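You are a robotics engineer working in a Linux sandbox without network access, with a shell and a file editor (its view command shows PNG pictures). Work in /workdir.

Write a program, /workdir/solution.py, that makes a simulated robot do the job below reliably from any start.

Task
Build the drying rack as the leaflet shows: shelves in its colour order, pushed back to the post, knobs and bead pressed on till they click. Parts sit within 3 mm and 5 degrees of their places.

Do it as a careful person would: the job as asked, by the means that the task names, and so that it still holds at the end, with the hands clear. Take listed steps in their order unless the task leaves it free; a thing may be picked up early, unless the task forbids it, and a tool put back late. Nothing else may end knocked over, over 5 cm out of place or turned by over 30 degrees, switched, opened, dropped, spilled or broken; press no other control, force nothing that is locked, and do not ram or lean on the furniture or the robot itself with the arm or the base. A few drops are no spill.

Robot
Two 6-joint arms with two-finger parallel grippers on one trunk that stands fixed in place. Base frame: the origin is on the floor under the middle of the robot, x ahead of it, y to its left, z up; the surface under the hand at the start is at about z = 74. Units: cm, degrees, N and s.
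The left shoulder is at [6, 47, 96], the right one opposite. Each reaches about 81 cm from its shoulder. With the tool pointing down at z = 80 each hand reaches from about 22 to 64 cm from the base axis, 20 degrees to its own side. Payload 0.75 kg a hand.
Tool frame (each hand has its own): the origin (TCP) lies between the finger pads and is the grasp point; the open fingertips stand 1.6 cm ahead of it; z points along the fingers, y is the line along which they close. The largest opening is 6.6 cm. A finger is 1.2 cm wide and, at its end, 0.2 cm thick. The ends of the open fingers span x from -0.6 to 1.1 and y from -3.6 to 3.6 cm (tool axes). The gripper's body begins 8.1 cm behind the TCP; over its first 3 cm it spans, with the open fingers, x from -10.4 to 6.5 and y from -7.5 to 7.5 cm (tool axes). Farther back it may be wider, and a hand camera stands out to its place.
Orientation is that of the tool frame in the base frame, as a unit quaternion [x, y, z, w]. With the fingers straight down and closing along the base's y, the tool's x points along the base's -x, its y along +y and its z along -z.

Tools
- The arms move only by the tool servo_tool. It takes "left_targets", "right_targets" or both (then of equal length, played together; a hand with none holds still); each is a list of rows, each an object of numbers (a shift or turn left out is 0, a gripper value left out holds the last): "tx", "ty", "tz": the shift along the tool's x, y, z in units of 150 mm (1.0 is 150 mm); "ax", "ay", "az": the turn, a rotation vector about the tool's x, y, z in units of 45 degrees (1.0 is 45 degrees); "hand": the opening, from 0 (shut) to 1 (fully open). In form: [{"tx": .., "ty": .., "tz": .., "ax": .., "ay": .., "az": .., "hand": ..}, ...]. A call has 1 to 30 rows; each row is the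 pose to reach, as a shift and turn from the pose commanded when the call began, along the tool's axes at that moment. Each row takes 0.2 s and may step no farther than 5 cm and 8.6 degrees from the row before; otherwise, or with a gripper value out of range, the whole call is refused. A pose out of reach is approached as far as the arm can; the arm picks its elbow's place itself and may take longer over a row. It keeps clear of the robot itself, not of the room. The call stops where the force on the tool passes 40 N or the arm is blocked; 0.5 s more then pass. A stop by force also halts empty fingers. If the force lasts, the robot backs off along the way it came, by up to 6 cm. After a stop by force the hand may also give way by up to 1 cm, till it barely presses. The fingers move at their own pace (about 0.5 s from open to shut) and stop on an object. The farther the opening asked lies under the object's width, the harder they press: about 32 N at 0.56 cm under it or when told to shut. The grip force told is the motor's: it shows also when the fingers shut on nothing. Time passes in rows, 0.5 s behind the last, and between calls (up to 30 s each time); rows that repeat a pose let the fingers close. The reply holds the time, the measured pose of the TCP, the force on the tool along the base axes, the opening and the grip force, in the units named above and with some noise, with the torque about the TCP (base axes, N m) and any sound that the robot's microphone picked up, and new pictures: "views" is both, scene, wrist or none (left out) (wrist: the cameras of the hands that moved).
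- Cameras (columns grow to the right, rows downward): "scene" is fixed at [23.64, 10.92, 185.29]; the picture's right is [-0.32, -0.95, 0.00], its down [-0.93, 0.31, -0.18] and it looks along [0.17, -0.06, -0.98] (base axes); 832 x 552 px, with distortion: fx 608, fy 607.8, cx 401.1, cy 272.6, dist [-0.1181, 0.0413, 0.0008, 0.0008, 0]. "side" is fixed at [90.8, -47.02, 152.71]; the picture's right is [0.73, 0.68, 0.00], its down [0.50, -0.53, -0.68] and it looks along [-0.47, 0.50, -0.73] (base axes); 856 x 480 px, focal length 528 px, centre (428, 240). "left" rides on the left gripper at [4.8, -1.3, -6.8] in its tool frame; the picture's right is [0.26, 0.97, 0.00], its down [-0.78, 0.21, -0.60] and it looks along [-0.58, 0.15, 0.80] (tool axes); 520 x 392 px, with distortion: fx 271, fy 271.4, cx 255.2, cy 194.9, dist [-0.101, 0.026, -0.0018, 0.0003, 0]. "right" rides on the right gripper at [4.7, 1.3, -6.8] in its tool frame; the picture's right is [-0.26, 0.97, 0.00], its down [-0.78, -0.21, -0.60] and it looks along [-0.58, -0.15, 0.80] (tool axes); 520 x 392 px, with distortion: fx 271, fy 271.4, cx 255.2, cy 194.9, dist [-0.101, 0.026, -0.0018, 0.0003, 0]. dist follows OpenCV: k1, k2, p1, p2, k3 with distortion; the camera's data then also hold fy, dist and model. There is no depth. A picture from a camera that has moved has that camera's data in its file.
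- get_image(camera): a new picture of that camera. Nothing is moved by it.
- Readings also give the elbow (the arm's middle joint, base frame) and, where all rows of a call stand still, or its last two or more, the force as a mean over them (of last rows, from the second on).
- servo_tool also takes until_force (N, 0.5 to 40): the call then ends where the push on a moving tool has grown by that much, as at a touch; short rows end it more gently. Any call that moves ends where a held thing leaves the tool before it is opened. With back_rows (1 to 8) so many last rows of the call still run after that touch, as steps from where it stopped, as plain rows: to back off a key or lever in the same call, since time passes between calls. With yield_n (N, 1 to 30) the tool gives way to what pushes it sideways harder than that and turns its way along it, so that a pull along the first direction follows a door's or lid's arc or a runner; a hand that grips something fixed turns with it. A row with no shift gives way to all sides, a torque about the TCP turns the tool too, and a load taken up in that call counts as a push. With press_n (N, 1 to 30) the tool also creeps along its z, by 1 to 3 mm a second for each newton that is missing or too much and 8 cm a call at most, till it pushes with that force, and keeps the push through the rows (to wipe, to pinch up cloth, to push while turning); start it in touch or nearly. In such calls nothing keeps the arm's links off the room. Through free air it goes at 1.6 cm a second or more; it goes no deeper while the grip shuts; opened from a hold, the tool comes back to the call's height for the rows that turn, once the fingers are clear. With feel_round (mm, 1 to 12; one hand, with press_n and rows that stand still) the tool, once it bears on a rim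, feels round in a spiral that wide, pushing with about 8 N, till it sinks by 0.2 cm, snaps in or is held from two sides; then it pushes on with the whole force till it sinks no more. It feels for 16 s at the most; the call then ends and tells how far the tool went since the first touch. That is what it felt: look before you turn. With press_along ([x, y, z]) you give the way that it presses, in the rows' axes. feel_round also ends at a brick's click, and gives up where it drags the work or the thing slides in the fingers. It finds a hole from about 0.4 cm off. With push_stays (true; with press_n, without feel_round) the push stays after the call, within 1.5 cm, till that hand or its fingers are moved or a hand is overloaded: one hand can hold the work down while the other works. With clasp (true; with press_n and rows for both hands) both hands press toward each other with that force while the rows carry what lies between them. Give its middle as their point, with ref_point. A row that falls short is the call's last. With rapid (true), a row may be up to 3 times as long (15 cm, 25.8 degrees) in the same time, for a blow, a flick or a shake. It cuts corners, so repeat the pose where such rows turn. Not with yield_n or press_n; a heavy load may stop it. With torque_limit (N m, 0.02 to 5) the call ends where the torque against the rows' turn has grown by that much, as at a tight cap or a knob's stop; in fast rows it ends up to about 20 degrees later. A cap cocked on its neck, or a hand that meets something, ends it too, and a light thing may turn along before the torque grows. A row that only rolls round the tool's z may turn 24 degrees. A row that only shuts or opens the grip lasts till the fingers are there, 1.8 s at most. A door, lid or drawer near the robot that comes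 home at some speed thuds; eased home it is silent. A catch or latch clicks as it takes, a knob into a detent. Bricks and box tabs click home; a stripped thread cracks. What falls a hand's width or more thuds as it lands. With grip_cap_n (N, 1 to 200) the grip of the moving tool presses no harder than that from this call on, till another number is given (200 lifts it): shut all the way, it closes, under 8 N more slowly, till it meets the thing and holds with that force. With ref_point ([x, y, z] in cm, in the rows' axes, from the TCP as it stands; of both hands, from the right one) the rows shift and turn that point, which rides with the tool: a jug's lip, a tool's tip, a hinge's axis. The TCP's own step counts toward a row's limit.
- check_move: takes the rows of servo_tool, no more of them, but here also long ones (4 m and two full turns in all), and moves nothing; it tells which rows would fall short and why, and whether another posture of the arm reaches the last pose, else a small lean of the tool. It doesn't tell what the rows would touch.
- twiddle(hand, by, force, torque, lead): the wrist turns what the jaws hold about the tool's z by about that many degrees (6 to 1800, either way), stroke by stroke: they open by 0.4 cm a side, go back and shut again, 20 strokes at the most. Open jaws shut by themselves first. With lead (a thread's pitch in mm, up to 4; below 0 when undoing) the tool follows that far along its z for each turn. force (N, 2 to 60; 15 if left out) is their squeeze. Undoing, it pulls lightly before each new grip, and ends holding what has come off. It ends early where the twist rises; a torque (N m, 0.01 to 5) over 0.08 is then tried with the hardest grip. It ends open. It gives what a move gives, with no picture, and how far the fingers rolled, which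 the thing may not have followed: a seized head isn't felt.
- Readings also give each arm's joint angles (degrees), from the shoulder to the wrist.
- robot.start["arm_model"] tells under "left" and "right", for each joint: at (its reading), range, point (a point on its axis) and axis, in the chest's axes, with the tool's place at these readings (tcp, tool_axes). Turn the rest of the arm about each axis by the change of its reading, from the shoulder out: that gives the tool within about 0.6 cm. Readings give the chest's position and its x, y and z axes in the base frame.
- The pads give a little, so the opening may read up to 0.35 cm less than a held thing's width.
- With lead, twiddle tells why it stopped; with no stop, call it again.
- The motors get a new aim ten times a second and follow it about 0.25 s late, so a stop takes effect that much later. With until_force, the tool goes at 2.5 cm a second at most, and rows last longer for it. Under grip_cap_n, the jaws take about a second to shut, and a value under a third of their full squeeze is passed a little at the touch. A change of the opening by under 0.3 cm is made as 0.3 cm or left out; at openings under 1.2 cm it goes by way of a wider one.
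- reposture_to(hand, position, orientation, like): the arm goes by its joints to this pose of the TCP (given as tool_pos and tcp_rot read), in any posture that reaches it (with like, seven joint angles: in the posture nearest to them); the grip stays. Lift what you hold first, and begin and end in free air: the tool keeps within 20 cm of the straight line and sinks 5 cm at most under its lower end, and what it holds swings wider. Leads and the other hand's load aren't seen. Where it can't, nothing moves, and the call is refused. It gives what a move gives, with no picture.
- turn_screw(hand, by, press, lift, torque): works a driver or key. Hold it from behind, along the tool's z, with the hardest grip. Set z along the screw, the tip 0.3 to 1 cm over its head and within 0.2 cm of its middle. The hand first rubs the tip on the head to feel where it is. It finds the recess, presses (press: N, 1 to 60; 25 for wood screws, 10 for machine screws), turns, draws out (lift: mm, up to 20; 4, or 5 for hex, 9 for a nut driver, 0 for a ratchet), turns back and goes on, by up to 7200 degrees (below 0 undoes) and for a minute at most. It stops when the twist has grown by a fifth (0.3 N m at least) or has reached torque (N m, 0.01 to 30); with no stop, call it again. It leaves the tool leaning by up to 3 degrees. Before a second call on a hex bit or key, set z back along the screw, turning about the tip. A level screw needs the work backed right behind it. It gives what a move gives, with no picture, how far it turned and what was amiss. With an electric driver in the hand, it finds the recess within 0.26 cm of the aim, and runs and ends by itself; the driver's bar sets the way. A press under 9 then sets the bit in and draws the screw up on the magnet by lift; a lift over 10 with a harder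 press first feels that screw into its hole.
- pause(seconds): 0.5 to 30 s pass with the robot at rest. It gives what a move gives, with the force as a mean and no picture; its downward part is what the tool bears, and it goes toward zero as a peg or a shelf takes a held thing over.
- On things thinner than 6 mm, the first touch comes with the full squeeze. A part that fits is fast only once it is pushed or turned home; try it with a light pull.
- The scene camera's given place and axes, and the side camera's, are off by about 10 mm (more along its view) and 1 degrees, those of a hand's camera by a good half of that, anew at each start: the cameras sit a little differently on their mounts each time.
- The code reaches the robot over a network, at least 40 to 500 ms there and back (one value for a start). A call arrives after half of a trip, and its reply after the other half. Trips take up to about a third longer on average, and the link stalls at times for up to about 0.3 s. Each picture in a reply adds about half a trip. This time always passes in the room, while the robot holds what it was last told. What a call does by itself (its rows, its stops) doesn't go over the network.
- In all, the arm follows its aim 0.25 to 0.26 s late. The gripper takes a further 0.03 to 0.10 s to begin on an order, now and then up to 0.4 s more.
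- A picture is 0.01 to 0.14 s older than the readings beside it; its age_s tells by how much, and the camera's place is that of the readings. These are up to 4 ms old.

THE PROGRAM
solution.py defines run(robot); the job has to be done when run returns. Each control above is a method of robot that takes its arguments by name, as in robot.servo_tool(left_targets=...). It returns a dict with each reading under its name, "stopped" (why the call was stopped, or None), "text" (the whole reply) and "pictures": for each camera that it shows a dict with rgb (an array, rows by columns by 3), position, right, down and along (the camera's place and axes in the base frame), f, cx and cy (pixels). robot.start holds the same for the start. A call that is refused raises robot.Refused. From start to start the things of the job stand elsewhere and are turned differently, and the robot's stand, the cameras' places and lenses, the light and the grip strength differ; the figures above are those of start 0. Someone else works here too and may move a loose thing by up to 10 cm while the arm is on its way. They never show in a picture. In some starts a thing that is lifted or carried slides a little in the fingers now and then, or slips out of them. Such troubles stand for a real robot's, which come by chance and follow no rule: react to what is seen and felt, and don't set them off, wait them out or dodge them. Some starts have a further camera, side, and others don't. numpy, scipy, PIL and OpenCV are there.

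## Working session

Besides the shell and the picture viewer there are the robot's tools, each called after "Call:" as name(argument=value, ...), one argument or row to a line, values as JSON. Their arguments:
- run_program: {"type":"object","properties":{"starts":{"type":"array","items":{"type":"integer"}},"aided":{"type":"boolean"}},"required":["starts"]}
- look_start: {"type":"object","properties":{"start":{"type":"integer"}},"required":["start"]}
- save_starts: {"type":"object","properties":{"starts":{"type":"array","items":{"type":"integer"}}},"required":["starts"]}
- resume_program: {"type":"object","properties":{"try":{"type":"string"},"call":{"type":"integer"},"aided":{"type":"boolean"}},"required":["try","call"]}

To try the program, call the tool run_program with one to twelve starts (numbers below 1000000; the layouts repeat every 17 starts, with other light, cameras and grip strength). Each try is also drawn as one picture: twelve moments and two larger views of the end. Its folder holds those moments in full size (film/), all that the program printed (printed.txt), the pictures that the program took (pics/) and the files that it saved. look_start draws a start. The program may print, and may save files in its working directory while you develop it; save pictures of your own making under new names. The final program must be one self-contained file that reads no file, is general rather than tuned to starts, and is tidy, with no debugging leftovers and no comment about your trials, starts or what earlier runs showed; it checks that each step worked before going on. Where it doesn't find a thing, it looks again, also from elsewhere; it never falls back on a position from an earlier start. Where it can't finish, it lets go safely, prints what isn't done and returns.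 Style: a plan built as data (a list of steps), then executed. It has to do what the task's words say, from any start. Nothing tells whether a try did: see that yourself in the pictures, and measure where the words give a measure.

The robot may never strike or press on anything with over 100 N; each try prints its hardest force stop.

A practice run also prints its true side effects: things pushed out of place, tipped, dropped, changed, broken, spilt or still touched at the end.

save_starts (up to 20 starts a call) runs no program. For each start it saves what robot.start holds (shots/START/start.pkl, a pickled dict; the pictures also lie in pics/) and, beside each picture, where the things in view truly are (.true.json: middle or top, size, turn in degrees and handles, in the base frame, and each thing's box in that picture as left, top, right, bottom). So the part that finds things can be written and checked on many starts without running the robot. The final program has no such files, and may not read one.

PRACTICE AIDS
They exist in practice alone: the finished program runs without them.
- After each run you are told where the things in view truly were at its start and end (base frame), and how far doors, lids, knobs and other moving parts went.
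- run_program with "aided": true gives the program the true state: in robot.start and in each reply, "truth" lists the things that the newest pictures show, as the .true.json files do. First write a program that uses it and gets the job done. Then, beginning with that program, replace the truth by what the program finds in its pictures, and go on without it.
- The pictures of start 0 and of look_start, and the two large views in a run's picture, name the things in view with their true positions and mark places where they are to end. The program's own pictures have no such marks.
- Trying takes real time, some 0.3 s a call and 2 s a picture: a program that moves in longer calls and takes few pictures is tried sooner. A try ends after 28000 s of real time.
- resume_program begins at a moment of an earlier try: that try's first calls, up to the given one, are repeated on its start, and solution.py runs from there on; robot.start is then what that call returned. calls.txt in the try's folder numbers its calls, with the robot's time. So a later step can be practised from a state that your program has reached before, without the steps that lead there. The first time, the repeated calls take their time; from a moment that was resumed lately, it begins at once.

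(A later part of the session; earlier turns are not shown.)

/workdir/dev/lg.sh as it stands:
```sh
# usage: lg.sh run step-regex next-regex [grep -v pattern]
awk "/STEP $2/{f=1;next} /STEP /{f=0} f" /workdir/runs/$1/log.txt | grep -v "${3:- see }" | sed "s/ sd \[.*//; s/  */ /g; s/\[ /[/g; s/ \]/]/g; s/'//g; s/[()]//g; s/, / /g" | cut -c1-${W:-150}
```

Call:
run_program(
  starts=[145,146,147,148,149,153,154,155,156,158,159,167],
)

```text
start 145: the program ran to its end; ended at 1233 s after 795 calls; force stops 0; side effects: none; picture: runs/055_start145/film.png
truly, at the start (base frame, cm): rack base middle [41.2, -5.2, 75.0], turned 16.0 degrees; side panel middle [49.0, 38.1, 85.4], turned -90.0 degrees; side panel middle [49.0, -44.1, 85.4], turned 90.0 degrees; stop post middle [45.5, 14.5, 82.1], turned -90.0 degrees; yoke middle [51.8, -30.0, 76.0], turned -90.0 degrees; handle rod middle [52.1, 22.9, 76.1], turned 0.0 degrees; slatted shelf middle [32.2, 18.7, 75.5], turned -90.0 degrees; slatted shelf middle [31.5, -40.8, 75.5], turned -166.0 degrees; slatted shelf middle [31.5, 39.2, 75.5], turned -159.0 degrees; slatted shelf middle [32.2, -24.7, 75.5], turned -90.0 degrees; end bead middle [45.2, -20.5, 75.7], turned -180.0 degrees; shelf knob middle [48.1, 29.5, 75.5], turned 117.0 degrees; shelf knob middle [43.1, -27.6, 75.5], turned -152.0 degrees; shelf knob middle [56.3, 12.9, 75.2], turned -53.0 degrees; shelf knob middle [43.1, -48.7, 74.9], turned -56.0 degrees; rack board middle [39.0, -32.0, 75.1], turned -90.0 degrees
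truly, at the end (base frame, cm): rack base middle [44.5, -0.5, 75.0], turned -82.0 degrees; side panel middle [43.0, 5.1, 85.1], turned -82.0 degrees; side panel middle [44.5, -6.2, 85.1], turned 98.0 degrees; stop post middle [50.3, 0.4, 81.7], turned -130.0 degrees; yoke middle [43.7, -0.6, 91.4], turned 98.0 degrees; handle rod middle [43.7, -0.4, 94.1], turned 8.0 degrees; slatted shelf middle [41.6, -0.9, 78.2], turned -83.0 degrees; slatted shelf middle [41.7, -0.8, 81.7], turned -83.0 degrees; slatted shelf middle [41.6, -0.9, 85.2], turned -83.0 degrees; slatted shelf middle [41.7, -0.9, 88.7], turned -81.0 degrees; end bead middle [44.9, -8.5, 94.1], turned -172.0 degrees; shelf knob middle [35.1, -1.6, 79.0], turned -132.0 degrees; shelf knob middle [35.2, -1.6, 82.5], turned 80.0 degrees; shelf knob middle [35.1, -1.7, 86.0], turned -72.0 degrees; shelf knob middle [35.2, -1.9, 89.5], turned 48.0 degrees

start 146: the program ran to its end; ended at 1182 s after 868 calls; force stops 0; side effects: none; picture: runs/055_start146/film.png
truly, at the start (base frame, cm): rack base middle [52.6, -4.9, 75.0], turned 10.0 degrees; side panel middle [54.0, 38.1, 85.4], turned -90.0 degrees; side panel middle [54.0, -44.1, 85.4], turned 90.0 degrees; stop post middle [50.5, 14.5, 82.1], turned -90.0 degrees; yoke middle [56.8, -30.0, 76.0], turned -90.0 degrees; handle rod middle [57.1, 22.9, 76.1], turned 0.0 degrees; slatted shelf middle [40.2, 17.4, 75.5], turned -171.0 degrees; slatted shelf middle [37.2, -39.3, 75.5], turned -90.0 degrees; slatted shelf middle [37.2, 33.3, 75.5], turned -90.0 degrees; slatted shelf middle [37.2, -24.7, 75.5], turned -90.0 degrees; end bead middle [50.2, -20.5, 75.7], turned -180.0 degrees; shelf knob middle [61.9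, 33.8, 74.9], turned 72.0 degrees; shelf knob middle [64.1, -19.3, 74.9], turned 2.0 degrees; shelf knob middle [52.5, 18.4, 75.5], turned 52.0 degrees; shelf knob middle [40.4, -49.7, 74.9], turned 127.0 degrees; rack board middle [44.0, 26.0, 75.1], turned -90.0 degrees
truly, at the end (base frame, cm): rack base middle [44.5, -0.9, 75.0], turned -83.0 degrees; side panel middle [43.0, 4.7, 85.1], turned -83.0 degrees; side panel middle [44.5, -6.7, 85.1], turned 98.0 degrees; stop post middle [50.2, -0.1, 81.7], turned -134.0 degrees; yoke middle [43.7, -1.0, 91.4], turned -83.0 degrees; handle rod middle [43.7, -0.8, 94.1], turned 8.0 degrees; slatted shelf middle [41.6, -1.3, 78.1], turned -83.0 degrees; slatted shelf middle [41.4, -1.3, 81.6], turned -82.0 degrees; slatted shelf middle [41.6, -1.2, 85.1], turned -83.0 degrees; slatted shelf middle [41.4, -1.3, 88.6], turned -82.0 degrees; end bead middle [44.8, -9.0, 94.1], turned -172.0 degrees; shelf knob middle [35.1, -2.1, 79.0], turned 67.0 degrees; shelf knob middle [35.0, -2.2, 82.5], turned -174.0 degrees; shelf knob middle [35.1, -2.0, 86.0], turned 77.0 degrees; shelf knob middle [34.9, -2.3, 89.5], turned -14.0 degrees

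start 147: the program ran to its end; ended at 1345 s after 915 calls; force stops 0; side effects: none; picture: runs/055_start147/film.png
truly, at the start (base frame, cm): rack base middle [43.4, 7.0, 75.0], turned 160.0 degrees; side panel middle [49.0, 48.1, 85.4], turned -90.0 degrees; side panel middle [49.0, -34.1, 85.4], turned 90.0 degrees; stop post middle [45.5, 24.5, 82.1], turned -90.0 degrees; yoke middle [51.8, -20.0, 76.0], turned -90.0 degrees; handle rod middle [52.1, 32.9, 76.1], turned 0.0 degrees; slatted shelf middle [32.2, 28.7, 75.5], turned -90.0 degrees; slatted shelf middle [34.2, -38.2, 75.5], turned -3.0 degrees; slatted shelf middle [32.2, 43.3, 75.5], turned -90.0 degrees; slatted shelf middle [32.2, -14.7, 75.5], turned -90.0 degrees; end bead middle [45.2, -10.5, 75.7], turned -180.0 degrees; shelf knob middle [47.4, 38.0, 75.5], turned -103.0 degrees; shelf knob middle [54.0, -7.3, 75.5], turned -46.0 degrees; shelf knob middle [72.5, 32.2, 74.9], turned 45.0 degrees; shelf knob middle [38.9, -25.0, 75.5], turned -81.0 degrees; rack board middle [39.0, 36.0, 75.1], turned -90.0 degrees
truly, at the end (base frame, cm): rack base middle [45.2, 5.2, 75.0], turned -88.0 degrees; side panel middle [44.2, 10.9, 85.1], turned -89.0 degrees; side panel middle [44.5, -0.5, 85.1], turned 91.0 degrees; stop post middle [50.8, 5.3, 81.7], turned -144.0 degrees; yoke middle [44.4, 5.2, 91.4], turned -88.0 degrees; handle rod middle [44.4, 5.4, 94.1], turned 2.0 degrees; slatted shelf middle [42.1, 5.1, 78.1], turned -88.0 degrees; slatted shelf middle [42.0, 5.2, 81.6], turned -90.0 degrees; slatted shelf middle [32.2, 43.3, 75.5], turned -90.0 degrees; slatted shelf middle [32.2, -14.7, 75.5], turned -90.0 degrees; end bead middle [44.6, -2.8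, 94.1], turned -177.0 degrees; shelf knob middle [35.6, 4.9, 79.0], turned 153.0 degrees; shelf knob middle [37.9, 6.3, 82.6], turned -119.0 degrees; shelf knob middle [72.5, 32.2, 74.9], turned 45.0 degrees; shelf knob middle [38.9, -25.0, 75.5], turned -81.0 degrees; rack board middle [39.0, -22.0, 75.1], turned -90.0 degrees
press knob 2 on: the green knob is not where it was
press knob 2 on: the green knob is not where it was
press knob 2 on: the green knob is not where it was
press knob 2 on: the green knob is not where it was
press knob 2 on: the green knob is not where it was
press knob 2 on: the green knob is not where it was
press knob 2 on: the green knob is not where it was
press knob 2 on: the green knob is not where it was
press knob 2 on: the green knob is not where it was
press knob 2 on: the green knob is not where it was
failed press knob 2 on

start 148: the program ran to its end; ended at 1623 s after 987 calls; force stops 2, the hardest at 40 N; side effects: none; picture: runs/055_start148/film.png
truly, at the start (base frame, cm): rack base middle [55.7, -1.0, 75.0], turned -92.0 degrees; side panel middle [54.3, 38.0, 85.4], turned -88.0 degrees; side panel middle [53.2, -44.5, 85.4], turned 90.0 degrees; stop post middle [51.4, 14.3, 82.1], turned -88.0 degrees; yoke middle [56.0, -30.4, 76.0], turned -90.0 degrees; handle rod middle [57.7, 22.9, 76.1], turned 2.0 degrees; slatted shelf middle [38.0, 18.2, 75.5], turned -88.0 degrees; slatted shelf middle [36.4, -39.8, 75.5], turned -90.0 degrees; slatted shelf middle [38.5, 36.3, 75.5], turned -148.0 degrees; slatted shelf middle [34.9, -20.5, 75.5], turned 1.0 degrees; end bead middle [49.3, -20.9, 75.7], turned -180.0 degrees; shelf knob middle [59.1, 11.1, 75.5], turned -125.0 degrees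; shelf knob middle [43.8, -21.2, 75.5], turned -125.0 degrees; shelf knob middle [75.3, 36.0, 74.9], turned -13.0 degrees; shelf knob middle [49.4, -39.6, 75.5], turned 121.0 degrees; yellow t-shirt middle [59.1, 57.0, 77.2], its own corners (two of the hem, then the upper outer ends) [[59.5, 49.1, 74.1], [58.7, 56.3, 74.1], [68.9, 61.9, 74.1], [51.4, 51.5, 74.1]], the middle of its top edge [61.3, 65.4, 74.5], 20% lying open
truly, at the end (base frame, cm): rack base middle [48.4, -0.1, 75.0], turned -88.0 degrees; side panel middle [47.3, 5.5, 85.1], turned -88.0 degrees; side panel middle [47.8, -5.8, 85.1], turned 92.0 degrees; stop post middle [54.0, 0.1, 81.7], turned -54.0 degrees; yoke middle [47.6, -0.2, 91.4], turned -88.0 degrees; handle rod middle [47.6, 0.0, 94.1], turned 2.0 degrees; slatted shelf middle [45.4, -0.2, 78.1], turned -88.0 degrees; slatted shelf middle [45.3, -0.2, 81.6], turned -88.0 degrees; slatted shelf middle [45.4, -0.2, 85.1], turned -88.0 degrees; slatted shelf middle [45.3, -0.3, 88.6], turned -88.0 degrees; end bead middle [47.9, -8.2, 94.1], turned -177.0 degrees; shelf knob middle [38.9, -0.4, 79.0], turned -55.0 degrees; shelf knob middle [38.8, -0.4, 82.5], turned -36.0 degrees; shelf knob middle [38.9, -0.4, 86.0], turned -24.0 degrees; shelf knob middle [38.8, -0.4, 89.5], turned -148.0 degrees
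slide shelf 2 in: the move was hindered: stopped in row 6 (right hand): the held thing left the tool; the commanded pose is now the measured one
press knob 3 on: the yellow knob cannot be seen in the fingers
press knob 3 on: the move was hindered: stopped in row 7 (left hand): the force on the tool passed its limit at 40 N (the readings are from after the stop); the commanded pose is now the measured one
press knob 3 on: the move was hindered: stopped in row 7 (left hand): the force on the tool passed its limit at 40 N (the readings are from after the stop); the commanded pose is now the measured one

start 149: the program ran to its end; ended at 1104 s after 705 calls; force stops 0; side effects: none; picture: runs/055_start149/film.png
truly, at the start (base frame, cm): rack base middle [50.4, -1.1, 75.0], turned -80.0 degrees; side panel middle [54.0, 38.1, 85.4], turned -90.0 degrees; side panel middle [54.0, -44.1, 85.4], turned 90.0 degrees; stop post middle [50.5, 14.5, 82.1], turned -90.0 degrees; yoke middle [56.8, -30.0, 76.0], turned -90.0 degrees; handle rod middle [57.1, 22.9, 76.1], turned 0.0 degrees; slatted shelf middle [37.2, 18.7, 75.5], turned -90.0 degrees; slatted shelf middle [36.1, -47.6, 75.5], turned 164.0 degrees; slatted shelf middle [36.7, 37.4, 75.5], turned -10.0 degrees; slatted shelf middle [37.5, -21.4, 75.5], turned 96.0 degrees; end bead middle [50.1, -20.5, 75.7], turned -180.0 degrees; shelf knob middle [58.7, 34.6, 75.5], turned -99.0 degrees; shelf knob middle [49.3, -25.0, 75.5], turned -65.0 degrees; shelf knob middle [51.6, 33.8, 75.5], turned -142.0 degrees; shelf knob middle [48.4, -37.5, 75.5], turned -13.0 degrees; rack board middle [44.0, 26.0, 75.1], turned -90.0 degrees
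truly, at the end (base frame, cm): rack base middle [47.3, 0.0, 75.0], turned -88.0 degrees; side panel middle [46.4, 5.6, 85.1], turned -88.0 degrees; side panel middle [46.7, -5.7, 85.1], turned 92.0 degrees; stop post middle [52.9, 0.2, 81.7], turned -142.0 degrees; yoke middle [46.5, -0.1, 91.4], turned -88.0 degrees; handle rod middle [46.6, 0.2, 94.1], turned 2.0 degrees; slatted shelf middle [44.3, -0.1, 78.1], turned -89.0 degrees; slatted shelf middle [44.3, 0.0, 81.6], turned -88.0 degrees; slatted shelf middle [44.3, -0.1, 85.1], turned -89.0 degrees; slatted shelf middle [44.2, -0.1, 88.6], turned -88.0 degrees; end bead middle [46.8, -8.0, 94.1], turned -178.0 degrees; shelf knob middle [37.8, -0.2, 79.0], turned 154.0 degrees; shelf knob middle [37.8, -0.3, 82.5], turned 148.0 degrees; shelf knob middle [37.8, -0.1, 86.0], turned -20.0 degrees; shelf knob middle [37.7, -0.4, 89.5], turned 58.0 degrees

start 153: the program ran to its end; ended at 1237 s after 870 calls; force stops 0; side effects: none; picture: runs/055_start153/film.png
truly, at the start (base frame, cm): rack base middle [51.2, 2.3, 75.0], turned -22.0 degrees; side panel middle [54.0, 43.1, 85.4], turned -90.0 degrees; side panel middle [51.9, -39.0, 85.4], turned 87.0 degrees; stop post middle [50.5, 19.5, 82.1], turned -90.0 degrees; yoke middle [55.4, -25.1, 76.0], turned -93.0 degrees; handle rod middle [57.1, 27.9, 76.1], turned 0.0 degrees; slatted shelf middle [40.0, 20.5, 75.5], turned 95.0 degrees; slatted shelf middle [35.4, -33.3, 75.5], turned -93.0 degrees; slatted shelf middle [37.3, 48.2, 75.4], turned 90.0 degrees; slatted shelf middle [36.2, -18.8, 75.5], turned -93.0 degrees; end bead middle [49.3, -15.3, 75.7], turned 177.0 degrees; shelf knob middle [61.6, 16.3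, 75.2], turned 131.0 degrees; shelf knob middle [46.6, -10.9, 75.3], turned -178.0 degrees; shelf knob middle [63.3, 24.3, 74.9], turned 24.0 degrees; shelf knob middle [48.2, -27.5, 75.5], turned -37.0 degrees; rack board middle [42.6, -26.4, 75.1], turned -93.0 degrees
truly, at the end (base frame, cm): rack base middle [45.3, 2.3, 75.0], turned -80.0 degrees; side panel middle [43.5, 7.8, 85.1], turned -80.0 degrees; side panel middle [45.5, -3.4, 85.1], turned 100.0 degrees; stop post middle [51.0, 3.3, 81.7], turned -128.0 degrees; yoke middle [44.5, 2.2, 91.5], turned -80.0 degrees; handle rod middle [44.5, 2.4, 94.1], turned 10.0 degrees; slatted shelf middle [42.4, 1.7, 78.1], turned -80.0 degrees; slatted shelf middle [42.5, 1.8, 81.6], turned -79.0 degrees; slatted shelf middle [42.4, 1.8, 85.1], turned -80.0 degrees; slatted shelf middle [42.5, 1.8, 88.6], turned -81.0 degrees; end bead middle [45.9, -5.7, 94.1], turned -170.0 degrees; shelf knob middle [36.0, 0.6, 79.0], turned 169.0 degrees; shelf knob middle [36.0, 0.6, 82.5], turned 106.0 degrees; shelf knob middle [36.0, 0.7, 86.1], turned 93.0 degrees; shelf knob middle [36.0, 0.7, 89.5], turned 84.0 degrees

start 154: the program ran to its end; ended at 1333 s after 900 calls; force stops 0; side effects: none; picture: runs/055_start154/film.png
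truly, at the start (base frame, cm): rack base middle [48.2, 3.7, 75.0], turned 75.0 degrees; side panel middle [49.0, 43.1, 85.4], turned -90.0 degrees; side panel middle [49.0, -39.1, 85.4], turned 90.0 degrees; stop post middle [45.5, 19.5, 82.1], turned -90.0 degrees; yoke middle [51.8, -25.0, 76.0], turned -90.0 degrees; handle rod middle [52.1, 27.9, 76.1], turned 0.0 degrees; slatted shelf middle [32.2, 23.7, 75.5], turned -90.0 degrees; slatted shelf middle [32.2, -34.3, 75.5], turned -90.0 degrees; slatted shelf middle [32.2, 38.3, 75.5], turned -90.0 degrees; slatted shelf middle [32.2, -19.7, 75.5], turned -90.0 degrees; end bead middle [45.2, -15.5, 75.7], turned -180.0 degrees; shelf knob middle [47.4, 39.1, 75.5], turned 27.0 degrees; shelf knob middle [35.4, -8.8, 74.9], turned 170.0 degrees; shelf knob middle [56.5, 22.8, 75.2], turned -134.0 degrees; shelf knob middle [35.9, -44.2, 74.9], turned 0.0 degrees; rack board middle [39.0, -27.0, 75.1], turned -90.0 degrees
truly, at the end (base frame, cm): rack base middle [45.3, 4.9, 75.0], turned -88.0 degrees; side panel middle [44.3, 10.6, 85.1], turned -88.0 degrees; side panel middle [44.6, -0.8, 85.1], turned 91.0 degrees; stop post middle [51.0, 5.1, 81.7], turned -143.0 degrees; yoke middle [44.5, 4.9, 91.5], turned -89.0 degrees; handle rod middle [44.5, 5.0, 94.1], turned 1.0 degrees; slatted shelf middle [42.2, 4.8, 78.1], turned -88.0 degrees; slatted shelf middle [42.3, 4.8, 81.6], turned -88.0 degrees; slatted shelf middle [42.4, 4.9, 85.1], turned -88.0 degrees; slatted shelf middle [42.3, 4.8, 88.6], turned -88.0 degrees; end bead middle [44.7, -3.2, 94.1], turned -178.0 degrees; shelf knob middle [35.6, 4.6, 79.0], turned 145.0 degrees; shelf knob middle [35.8, 4.6, 82.5], turned 54.0 degrees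; shelf knob middle [35.9, 4.7, 86.0], turned -117.0 degrees; shelf knob middle [35.8, 4.6, 89.5], turned 161.0 degrees; rack board middle [39.1, -26.8, 75.1], turned -90.0 degrees
press knob 1 on: the blue knob is not where it was

start 155: the program ran to its end; ended at 1088 s after 847 calls; force stops 0; side effects: none; picture: runs/055_start155/film.png
truly, at the start (base frame, cm): rack base middle [44.8, 6.3, 75.0], turned 25.0 degrees; side panel middle [54.0, 48.1, 85.4], turned -90.0 degrees; side panel middle [54.0, -34.1, 85.4], turned 90.0 degrees; stop post middle [50.5, 24.5, 82.1], turned -90.0 degrees; yoke middle [56.8, -20.0, 76.0], turned -90.0 degrees; handle rod middle [57.1, 32.9, 76.1], turned 0.0 degrees; slatted shelf middle [37.2, 28.7, 75.5], turned -90.0 degrees; slatted shelf middle [37.2, -29.3, 75.5], turned -90.0 degrees; slatted shelf middle [37.0, 47.7, 75.5], turned -29.0 degrees; slatted shelf middle [37.2, -14.7, 75.5], turned -90.0 degrees; end bead middle [50.2, -10.5, 75.7], turned -180.0 degrees; shelf knob middle [62.2, 39.1, 75.0], turned 90.0 degrees; shelf knob middle [50.0, -18.0, 75.5], turned 90.0 degrees; shelf knob middle [51.4, 39.9, 75.5], turned -62.0 degrees; shelf knob middle [48.9, -23.8, 75.5], turned 118.0 degrees; rack board middle [44.0, -22.0, 75.1], turned -90.0 degrees
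truly, at the end (base frame, cm): rack base middle [44.9, 4.4, 75.0], turned -89.0 degrees; side panel middle [44.0, 10.1, 85.1], turned -89.0 degrees; side panel middle [44.2, -1.3, 85.1], turned 91.0 degrees; stop post middle [50.6, 4.5, 81.7], turned -147.0 degrees; yoke middle [44.1, 4.4, 91.4], turned -89.0 degrees; handle rod middle [44.1, 4.6, 94.1], turned 1.0 degrees; slatted shelf middle [41.9, 4.4, 78.1], turned -88.0 degrees; slatted shelf middle [42.0, 4.4, 81.6], turned -88.0 degrees; slatted shelf middle [41.9, 4.4, 85.1], turned -89.0 degrees; slatted shelf middle [41.8, 4.4, 88.6], turned -89.0 degrees; end bead middle [44.2, -3.6, 94.1], turned -179.0 degrees; shelf knob middle [35.4, 4.2, 79.0], turned 108.0 degrees; shelf knob middle [35.4, 4.2, 82.5], turned 27.0 degrees; shelf knob middle [35.4, 4.2, 86.0], turned 31.0 degrees; shelf knob middle [35.3, 4.2, 89.5], turned -85.0 degrees
slide shelf 4 in: the red shelf is not where it was

start 156: the program ran to its end; ended at 1147 s after 844 calls; force stops 0; side effects: none; picture: runs/055_start156/film.png
truly, at the start (base frame, cm): rack base middle [46.5, 12.6, 75.0], turned 178.0 degrees; side panel middle [54.0, 53.1, 85.4], turned -90.0 degrees; side panel middle [54.0, -29.1, 85.4], turned 90.0 degrees; stop post middle [50.5, 29.5, 82.1], turned -90.0 degrees; yoke middle [56.8, -15.0, 76.0], turned -90.0 degrees; handle rod middle [57.1, 37.9, 76.1], turned 0.0 degrees; slatted shelf middle [37.2, 33.7, 75.5], turned -90.0 degrees; slatted shelf middle [37.2, -24.3, 75.5], turned -90.0 degrees; slatted shelf middle [36.0, 56.8, 75.5], turned 91.0 degrees; slatted shelf middle [36.6, -4.9, 75.5], turned -178.0 degrees; end bead middle [50.1, -5.5, 75.7], turned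 -180.0 degrees; shelf knob middle [63.2, 36.9, 74.9], turned 53.0 degrees; shelf knob middle [53.9, -1.3, 75.3], turned -67.0 degrees; shelf knob middle [77.0, 51.4, 74.9], turned -135.0 degrees; shelf knob middle [55.1, -34.6, 74.9], turned 7.0 degrees; rack board middle [44.0, -17.0, 75.1], turned -90.0 degrees
truly, at the end (base frame, cm): rack base middle [44.7, 9.0, 75.0], turned -84.0 degrees; side panel middle [43.4, 14.6, 85.1], turned -84.0 degrees; side panel middle [44.5, 3.3, 85.1], turned 96.0 degrees; stop post middle [50.4, 9.6, 81.7], turned -28.0 degrees; yoke middle [44.0, 9.0, 91.4], turned -84.0 degrees; handle rod middle [43.9, 9.2, 94.1], turned 6.0 degrees; slatted shelf middle [41.8, 8.8, 78.1], turned -85.0 degrees; slatted shelf middle [41.8, 8.8, 81.6], turned -84.0 degrees; slatted shelf middle [41.8, 8.8, 85.1], turned -85.0 degrees; slatted shelf middle [41.8, 8.7, 88.6], turned -83.0 degrees; end bead middle [44.7, 1.0, 94.1], turned 6.0 degrees; shelf knob middle [35.3, 8.2, 79.0], turned 108.0 degrees; shelf knob middle [35.3, 8.1, 82.5], turned -139.0 degrees; shelf knob middle [35.3, 8.1, 86.0], turned -100.0 degrees; shelf knob middle [35.3, 8.0, 89.5], turned 158.0 degrees

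start 158: the program ran to its end; ended at 1224 s after 878 calls; force stops 0; side effects: none; picture: runs/055_start158/film.png
truly, at the start (base frame, cm): rack base middle [46.0, -8.6, 75.0], turned -116.0 degrees; side panel middle [53.6, 32.9, 85.4], turned -88.0 degrees; side panel middle [54.0, -49.1, 85.4], turned 90.0 degrees; stop post middle [50.8, 9.2, 82.1], turned -88.0 degrees; yoke middle [56.8, -35.0, 76.0], turned -90.0 degrees; handle rod middle [57.1, 17.8, 76.1], turned 2.0 degrees; slatted shelf middle [37.4, 13.0, 75.5], turned -88.0 degrees; slatted shelf middle [40.1, -48.3, 75.5], turned -176.0 degrees; slatted shelf middle [37.4, 31.8, 75.5], turned -95.0 degrees; slatted shelf middle [37.2, -29.7, 75.5], turned -90.0 degrees; end bead middle [50.1, -25.5, 75.7], turned -180.0 degrees; shelf knob middle [51.5, 26.4, 75.5], turned 163.0 degrees; shelf knob middle [55.0, -22.8, 75.5], turned -125.0 degrees; shelf knob middle [67.2, 24.2, 74.9], turned -119.0 degrees; shelf knob middle [53.3, -54.0, 74.9], turned 22.0 degrees; rack board middle [44.0, -37.0, 75.1], turned -90.0 degrees
truly, at the end (base frame, cm): rack base middle [44.8, -10.6, 75.0], turned -88.0 degrees; side panel middle [43.8, -5.0, 85.1], turned -88.0 degrees; side panel middle [44.3, -16.4, 85.1], turned 92.0 degrees; stop post middle [50.6, -10.4, 81.7], turned 7.0 degrees; yoke middle [44.0, -10.7, 91.4], turned 92.0 degrees; handle rod middle [44.1, -10.6, 94.1], turned 3.0 degrees; slatted shelf middle [41.9, -10.7, 78.1], turned -88.0 degrees; slatted shelf middle [42.0, -10.8, 81.6], turned -87.0 degrees; slatted shelf middle [41.9, -10.7, 85.1], turned -88.0 degrees; slatted shelf middle [41.8, -10.8, 88.6], turned -87.0 degrees; end bead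 middle [44.4, -18.8, 94.1], turned -177.0 degrees; shelf knob middle [35.4, -10.9, 79.0], turned 108.0 degrees; shelf knob middle [35.5, -11.2, 82.5], turned 161.0 degrees; shelf knob middle [35.3, -10.9, 86.0], turned -157.0 degrees; shelf knob middle [35.3, -11.2, 89.5], turned 96.0 degrees
fit the post: the post does not go in

start 159: the program ran to its end; ended at 1039 s after 786 calls; force stops 0; side effects: none; picture: runs/055_start159/film.png
truly, at the start (base frame, cm): rack base middle [49.4, -9.5, 75.0], turned 179.0 degrees; side panel middle [54.0, 33.1, 85.4], turned -90.0 degrees; side panel middle [54.0, -49.1, 85.4], turned 90.0 degrees; stop post middle [50.5, 9.5, 82.1], turned -90.0 degrees; yoke middle [56.8, -35.0, 76.0], turned -90.0 degrees; handle rod middle [57.1, 17.9, 76.1], turned 0.0 degrees; slatted shelf middle [34.4, 12.5, 75.5], turned -171.0 degrees; slatted shelf middle [39.9, -53.1, 75.5], turned 176.0 degrees; slatted shelf middle [37.0, 34.0, 75.5], turned -166.0 degrees; slatted shelf middle [37.2, -29.7, 75.5], turned -90.0 degrees; end bead middle [50.1, -25.5, 75.7], turned -180.0 degrees; shelf knob middle [53.1, 21.9, 75.5], turned -84.0 degrees; shelf knob middle [34.6, -17.9, 74.9], turned 59.0 degrees; shelf knob middle [61.6, 18.5, 75.2], turned -117.0 degrees; shelf knob middle [48.4, -37.0, 75.5], turned 33.0 degrees; rack board middle [44.0, -37.0, 75.1], turned -90.0 degrees
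truly, at the end (base frame, cm): rack base middle [46.2, -6.4, 75.0], turned -91.0 degrees; side panel middle [45.5, -0.7, 85.1], turned -91.0 degrees; side panel middle [45.3, -12.1, 85.1], turned 89.0 degrees; stop post middle [52.0, -6.5, 81.7], turned -42.0 degrees; yoke middle [45.4, -6.4, 91.4], turned 89.0 degrees; handle rod middle [45.4, -6.2, 94.1], turned -1.0 degrees; slatted shelf middle [43.3, -6.3, 78.1], turned -92.0 degrees; slatted shelf middle [43.3, -6.4, 81.6], turned -90.0 degrees; slatted shelf middle [43.3, -6.3, 85.1], turned -92.0 degrees; slatted shelf middle [43.3, -6.4, 88.6], turned -91.0 degrees; end bead middle [45.3, -14.4, 94.1], turned 179.0 degrees; shelf knob middle [36.7, -6.1, 79.0], turned -24.0 degrees; shelf knob middle [36.7, -6.3, 82.5], turned -85.0 degrees; shelf knob middle [36.8, -6.1, 86.0], turned -148.0 degrees; shelf knob middle [36.7, -6.3, 89.5], turned 31.0 degrees

start 167: the program ran to its end; ended at 1515 s after 1035 calls; force stops 0; side effects: none; picture: runs/055_start167/film.png
truly, at the start (base frame, cm): rack base middle [45.8, -9.8, 75.0], turned 0.0 degrees; side panel middle [49.0, 33.1, 85.4], turned -90.0 degrees; side panel middle [49.0, -49.1, 85.4], turned 90.0 degrees; stop post middle [45.5, 9.5, 82.1], turned -90.0 degrees; yoke middle [51.8, -35.0, 76.0], turned -90.0 degrees; handle rod middle [52.1, 17.9, 76.1], turned 0.0 degrees; slatted shelf middle [32.2, 13.7, 75.5], turned -90.0 degrees; slatted shelf middle [28.8, -41.7, 75.5], turned 175.0 degrees; slatted shelf middle [34.6, 35.9, 75.6], turned -16.0 degrees; slatted shelf middle [29.1, -18.8, 75.4], turned -179.0 degrees; end bead middle [45.2, -25.5, 75.7], turned -180.0 degrees; shelf knob middle [66.1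, 19.4, 74.9], turned 2.0 degrees; shelf knob middle [39.7, -29.3, 75.5], turned 130.0 degrees; shelf knob middle [71.7, 21.1, 74.9], turned 60.0 degrees; shelf knob middle [40.8, -53.1, 74.9], turned -37.0 degrees; yellow t-shirt middle [54.0, 52.0, 77.2], its own corners (two of the hem, then the upper outer ends) [[54.5, 44.1, 74.1], [53.7, 51.3, 74.1], [63.9, 56.9, 74.1], [46.4, 46.6, 74.1]], the middle of its top edge [56.3, 60.4, 74.5], 20% lying open
truly, at the end (base frame, cm): rack base middle [47.0, -6.4, 75.0], turned -113.0 degrees; side panel middle [48.5, -0.9, 85.1], turned -113.0 degrees; side panel middle [44.0, -11.4, 85.1], turned 67.0 degrees; stop post middle [52.2, -8.7, 81.7], turned -10.0 degrees; yoke middle [46.2, -6.1, 91.4], turned 67.0 degrees; handle rod middle [46.3, -5.9, 94.1], turned 157.0 degrees; slatted shelf middle [44.2, -5.2, 78.1], turned -113.0 degrees; slatted shelf middle [44.3, -5.2, 81.6], turned -113.0 degrees; slatted shelf middle [44.1, -5.3, 85.1], turned -114.0 degrees; slatted shelf middle [29.1, -18.8, 75.4], turned -179.0 degrees; end bead middle [43.1, -13.5, 94.1], turned -23.0 degrees; shelf knob middle [39.3, -3.3, 86.1], turned 60.0 degrees; shelf knob middle [40.8, -53.1, 74.9], turned -37.0 degrees; rack board middle [39.0, 21.1, 75.1], turned -90.0 degrees
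press knob 3 on: the yellow knob is not where it was
press knob 3 on: the yellow knob is not where it was
press knob 3 on: the yellow knob is not where it was
press knob 3 on: the yellow knob is not where it was
press knob 3 on: the yellow knob is not where it was
press knob 3 on: the yellow knob has not clicked
press knob 3 on: the yellow knob is not where it was
press knob 3 on: the yellow knob is not where it was
press knob 3 on: the yellow knob is not where it was
press knob 3 on: the yellow knob is not where it was
failed press knob 3 on
```

```bash
cd /workdir && W=160 bash dev/lg.sh 055_start147 "green knob" | head -90
```

```text
 548 731.1 note fits [0.89 0.84 0.86 0.85 0.87 0.85 0.85 0.74 0.76 0.77 0.72 0.68 0.61 0.67 0.68 0.67 0.66 0.62 0.66]
 548 731.1 hole green knob 1.10 slant 0.89
 548 731.1 note lie 0 lead 0.16 slant 0.89
 548 731.1 note choice green knob right cost 0.3 grip 4 stops 2
 554 743.7 miss take [-0.04 -0.01 -0.02]
 555 744.7 note grip green knob 1.97 for 2.10 force 33.4
 564 766.4 nose 2.69 [0.18 0.08 -0.] [0.53 -0.5 -0.26] [0.9 3.2 3.6] lean 0.04
 564 766.4 note peck green knob 1.0 [0. 0.] mouth [0.01 0.02 0.01]
 567 769.9 nose 1.77 [-0.02 0.06 0.] [0.07 -0.01 -0.19] [1.3 3.2 3.3] lean 0.02
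 568 772.3 nose 0.68 [0.07 0.13 0.] [0.1 -0.38 -0.1] [1.3 2.3 2.6] lean 0.02
 570 772.3 nose 0.68 [0.06 0.13 0.] [0.23 -0.26 -0.18] [1.3 2.3 2.6] lean 0.03
 571 774.2 press 2 sunk 0.62 right [-0.14 -0.4  -0.61 -1.21 0.5  -0.23] [-1.9 -5.0 1.7]
 572 775.7 press 4 sunk 0.69 right [-0.08 -0.04 -0.07 -0.29 0.25 0.04] [-3.5 -3.4 10.1]
 573 777.1 press 6 sunk 0.74 right [0.05 0.08 -0.05 0.11 -0.16 -0.03] [-2.2 -2.6 16.6]
 574 778.6 press 8 sunk 0.75 right [0.05 0.06 -0.01 0.08 -0.18 0.21] [-1.9 0.4 14.9]
 575 780.0 press 10 sunk 0.78 right [0.03 0.04 -0.03 0.1  -0.18 0.1] [-0.6 2.3 16.4]
 576 781.5 press 12 sunk 0.84 right [-0.03 0.04 -0.06 0.1  -0.05 -0.03] [-2.5 -3.5 19.2]
 577 782.9 press 14 sunk 0.87 right [-0.08 0.05 -0.03 0.1  -0.05 -0.03] [0.4 4.7 21.9]
 582 788.0 seat green knob [0. -0. 0.15 0.04 -0.03 0.14]
 584 788.0 seat green shelf [-0.04 -0.33 -0.06 -0.02 0.34 -0.76]
 586 790.7 TROUBLE the green knob is not where it was
 593 803.0 spot scene green knob [0.16 0.09 0.08] [45.6 -53.8 74.9] 
 595 807.3 note fits [0.39 0.33 0.33 0.44 0.41 0.35 0.34 0.37 0.3 0.32 0.39 0.4 0.38 0.33 0.34 0.33 0.32 0.27 0.39]
 597 811.6 spot side green knob [0.53 0.16 0.15] [32.4 -0.2 74.9] 
 601 820.1 spot scene green knob [0.08 0.07 -0.35] [61. -53. 74.9] 
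 603 822.0 spot side green knob [0.17 0.15 0.11] [60.6 -56. 74.9] 
 605 826.9 note fits [0.26 0.26 0.28 0.27 0.23 0.23 0.26 0.34 0.38 0.36 0.34 0.4 0.41 0.38 0.36 0.33 0.34 0.39 0.26]
 607 830.8 spot left green knob [0.01 0.0 0.0] [33.8 25.8 75.5] 
 609 833.0 spot left green knob [0.0 0.0] [40.6 39.8 75.5] 
 611 836.5 spot right green knob [0.01 0.0 0.0] [53.8 -20.8 75.5] 
 613 840.6 spot left green knob [] 
 615 843.1 spot right green knob [-0.09 -0.42] [67.6 -48. 74.9] 
 617 849.8 spot left green knob [0.0 0.0 0.0] [44. 35.8 75.5] 
 619 853.2 spot right green knob [0.13 0.06 0.0] [62. -52.6 74.9] 
 621 855.7 spot left green knob [0.02 0.0 0.0] [52.4 40.8 75.5] 
 623 859.2 spot right green knob [0.14 0.0 0.0] [60.4 -52.6 74.9] 
 629 869.9 miss poke [0.16 -0.08 -0.04]
 632 873.1 seat green shelf [-0.03 -0.11 -0.06 0.03 0.16 -0.81]
 634 875.2 TROUBLE the green knob is not where it was
 642 887.7 spot scene green knob [0.07 0.06 -0.34] [61. -53. 74.9] 
 645 891.3 spot side green knob [0.21 0.17 0.06] [48.6 1.8 74.9] 
 646 891.3 spot scene green knob [0.09 0.07 -0.34] [61. -53. 74.9] 
 647 891.3 spot side green knob [0.16 0.08 -0.04] [45.4 -55.8 74.9] 
 649 896.3 note fits [0.31 0.29 0.3 0.29 0.26 0.15 0.27 0.31 0.23 0.26 0.29 0.35 0.3 0.26 0.29 0.29 0.27 0.3 0.32]
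 651 899.6 spot left green knob [0.0 -0.44] [52.8 -16.8 75.5] 
 653 902.7 spot left green knob [0.0 0.0 0.0] [40. -16.2 75.5] 
 655 906.2 spot right green knob [0.01 0.0 -0.5] [53.8 -20.8 75.5] 
 657 909.7 spot left green knob [] 
 659 912.2 spot right green knob [-0.09 -0.5 -0.56] [67.6 -48. 74.9] 
 661 918.9 spot left green knob [0.0 0.0 0.0] [44. 35.8 75.5] 
 663 922.4 spot right green knob [0.14 0.07 0.0] [62. -52.6 74.9] 
 665 924.9 spot left green knob [0.02 0.0 0.0] [52.4 40.8 75.5] 
 667 928.4 spot right green knob [0.14 -0.5 -0.5] [60.4 -52.6 74.9] 
 669 932.9 TROUBLE the green knob is not where it was
 677 945.2 spot scene green knob [0.58 0.58 0.16] [67.4 -49. 74.9] 
 679 950.1 note fits [0.23 0.23 0.25 0.28 0.25 0.23 0.22 0.32 0.36 0.3 0.37 0.31 0.32 0.33 0.34 0.35 0.33 0.29 0.3]
 681 955.1 spot side green knob [0.44 0.2 0.16] [69. -47.2 74.9] 
 683 960.2 note fits [0.22 0.19 0.23 0.27 0.27 0.28 0.23 0.29 0.34 0.31 0.31 0.31 0.33 0.32 0.31 0.35 0.36 0.32 0.32]
 685 965.4 spot scene green knob [0.58 0.16 0.08] [61. -53. 74.9] 
 687 970.1 note fits [0.33 0.25 0.27 0.23 0.25 0.29 0.24 0.36 0.35 0.34 0.31 0.29 0.33 0.36 0.28 0.31 0.25 0.37 0.39]
 689 974.9 spot side green knob [0.18 0.17 0.14] [60.6 -56. 74.9] 
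 691 979.8 note fits [0.28 0.24 0.22 0.21 0.24 0.18 0.24 0.27 0.19 0.26 0.29 0.26 0.27 0.26 0.25 0.27 0.28 0.27 0.28]
 693 983.0 spot left green knob [0.05] [50.4 -58.8 74.9] 
 695 986.1 spot left green knob [0.0 0.0 0.0] [38.8 -16.4 75.5] 
 697 989.5 spot right green knob [0.0 0.0 0.0] [27.6 43.2 75.5] 
 699 993.5 spot left green knob [] 
 701 995.9 spot right green knob [] 
 703 1002.6 spot left green knob [0.0 0.0 0.0] [44. 35.8 75.5] 
 705 1006.9 spot right green knob [0.1 0.08 0.07] [45.6 -53.2 74.9] 
 707 1009.4 spot left green knob [0.02 0.0 0.0] [52.4 40.8 75.5] 
 709 1013.0 spot right green knob [0.14 0.1 0.0] [67.8 -49.6 74.9] 
 711 1017.3 TROUBLE the green knob is not where it was
 719 1031.4 spot scene green knob [0.16 0.07 0.06] [45.6 -53.8 74.9] 
 721 1035.3 note fits [0.32 0.28 0.31 0.31 0.32 0.31 0.31 0.31 0.28 0.29 0.29 0.33 0.24 0.28 0.36 0.36 0.27 0.28 0.25]
 724 1041.0 spot side green knob [0.16 0.05 -0.05] [49.8 -56.4 74.9] 
 728 1049.5 spot scene green knob [0.08 0.07 -0.34] [61. -53. 74.9] 
 730 1051.3 spot side green knob [0.06 -0.05 -0.3] [32.6 -0.2 74.9] 
 732 1054.4 spot left green knob [-0.47] [50.4 -58. 74.9] 
 734 1057.5 spot left green knob [0.0 0.0 0.0] [43.4 35.2 75.5] 
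 736 1062.1 spot right green knob [0.01 0.0 0.0] [53.8 -20.8 75.5] 
 738 1065.6 spot left green knob [] 
 740 1067.9 spot right green knob [0.0 -0.6] [54. -20.6 75.5] 
 742 1074.5 spot left green knob [0.0 0.0 0.0] [44. 35.8 75.5] 
 744 1078.0 spot right green knob [0.14 0.06 0.01] [62. -52.6 74.9] 
 746 1080.5 spot left green knob [0.02 0.0 0.0] [52.4 40.8 75.5] 
 748 1084.0 spot right green knob [0.14 0.0 0.0] [60.4 -52.6 74.9] 
 750 1088.5 TROUBLE the green knob is not where it was
 758 1101.0 spot scene green knob [0.09 0.07 -0.34] [61. -53. 74.9] 
 761 1104.2 spot side green knob [0.07 -0.03 -0.31] [32.6 -0.2 74.9] 
 762 1104.2 spot scene green knob [0.08 0.08 -0.34] [67.4 -49. 74.9] 
```

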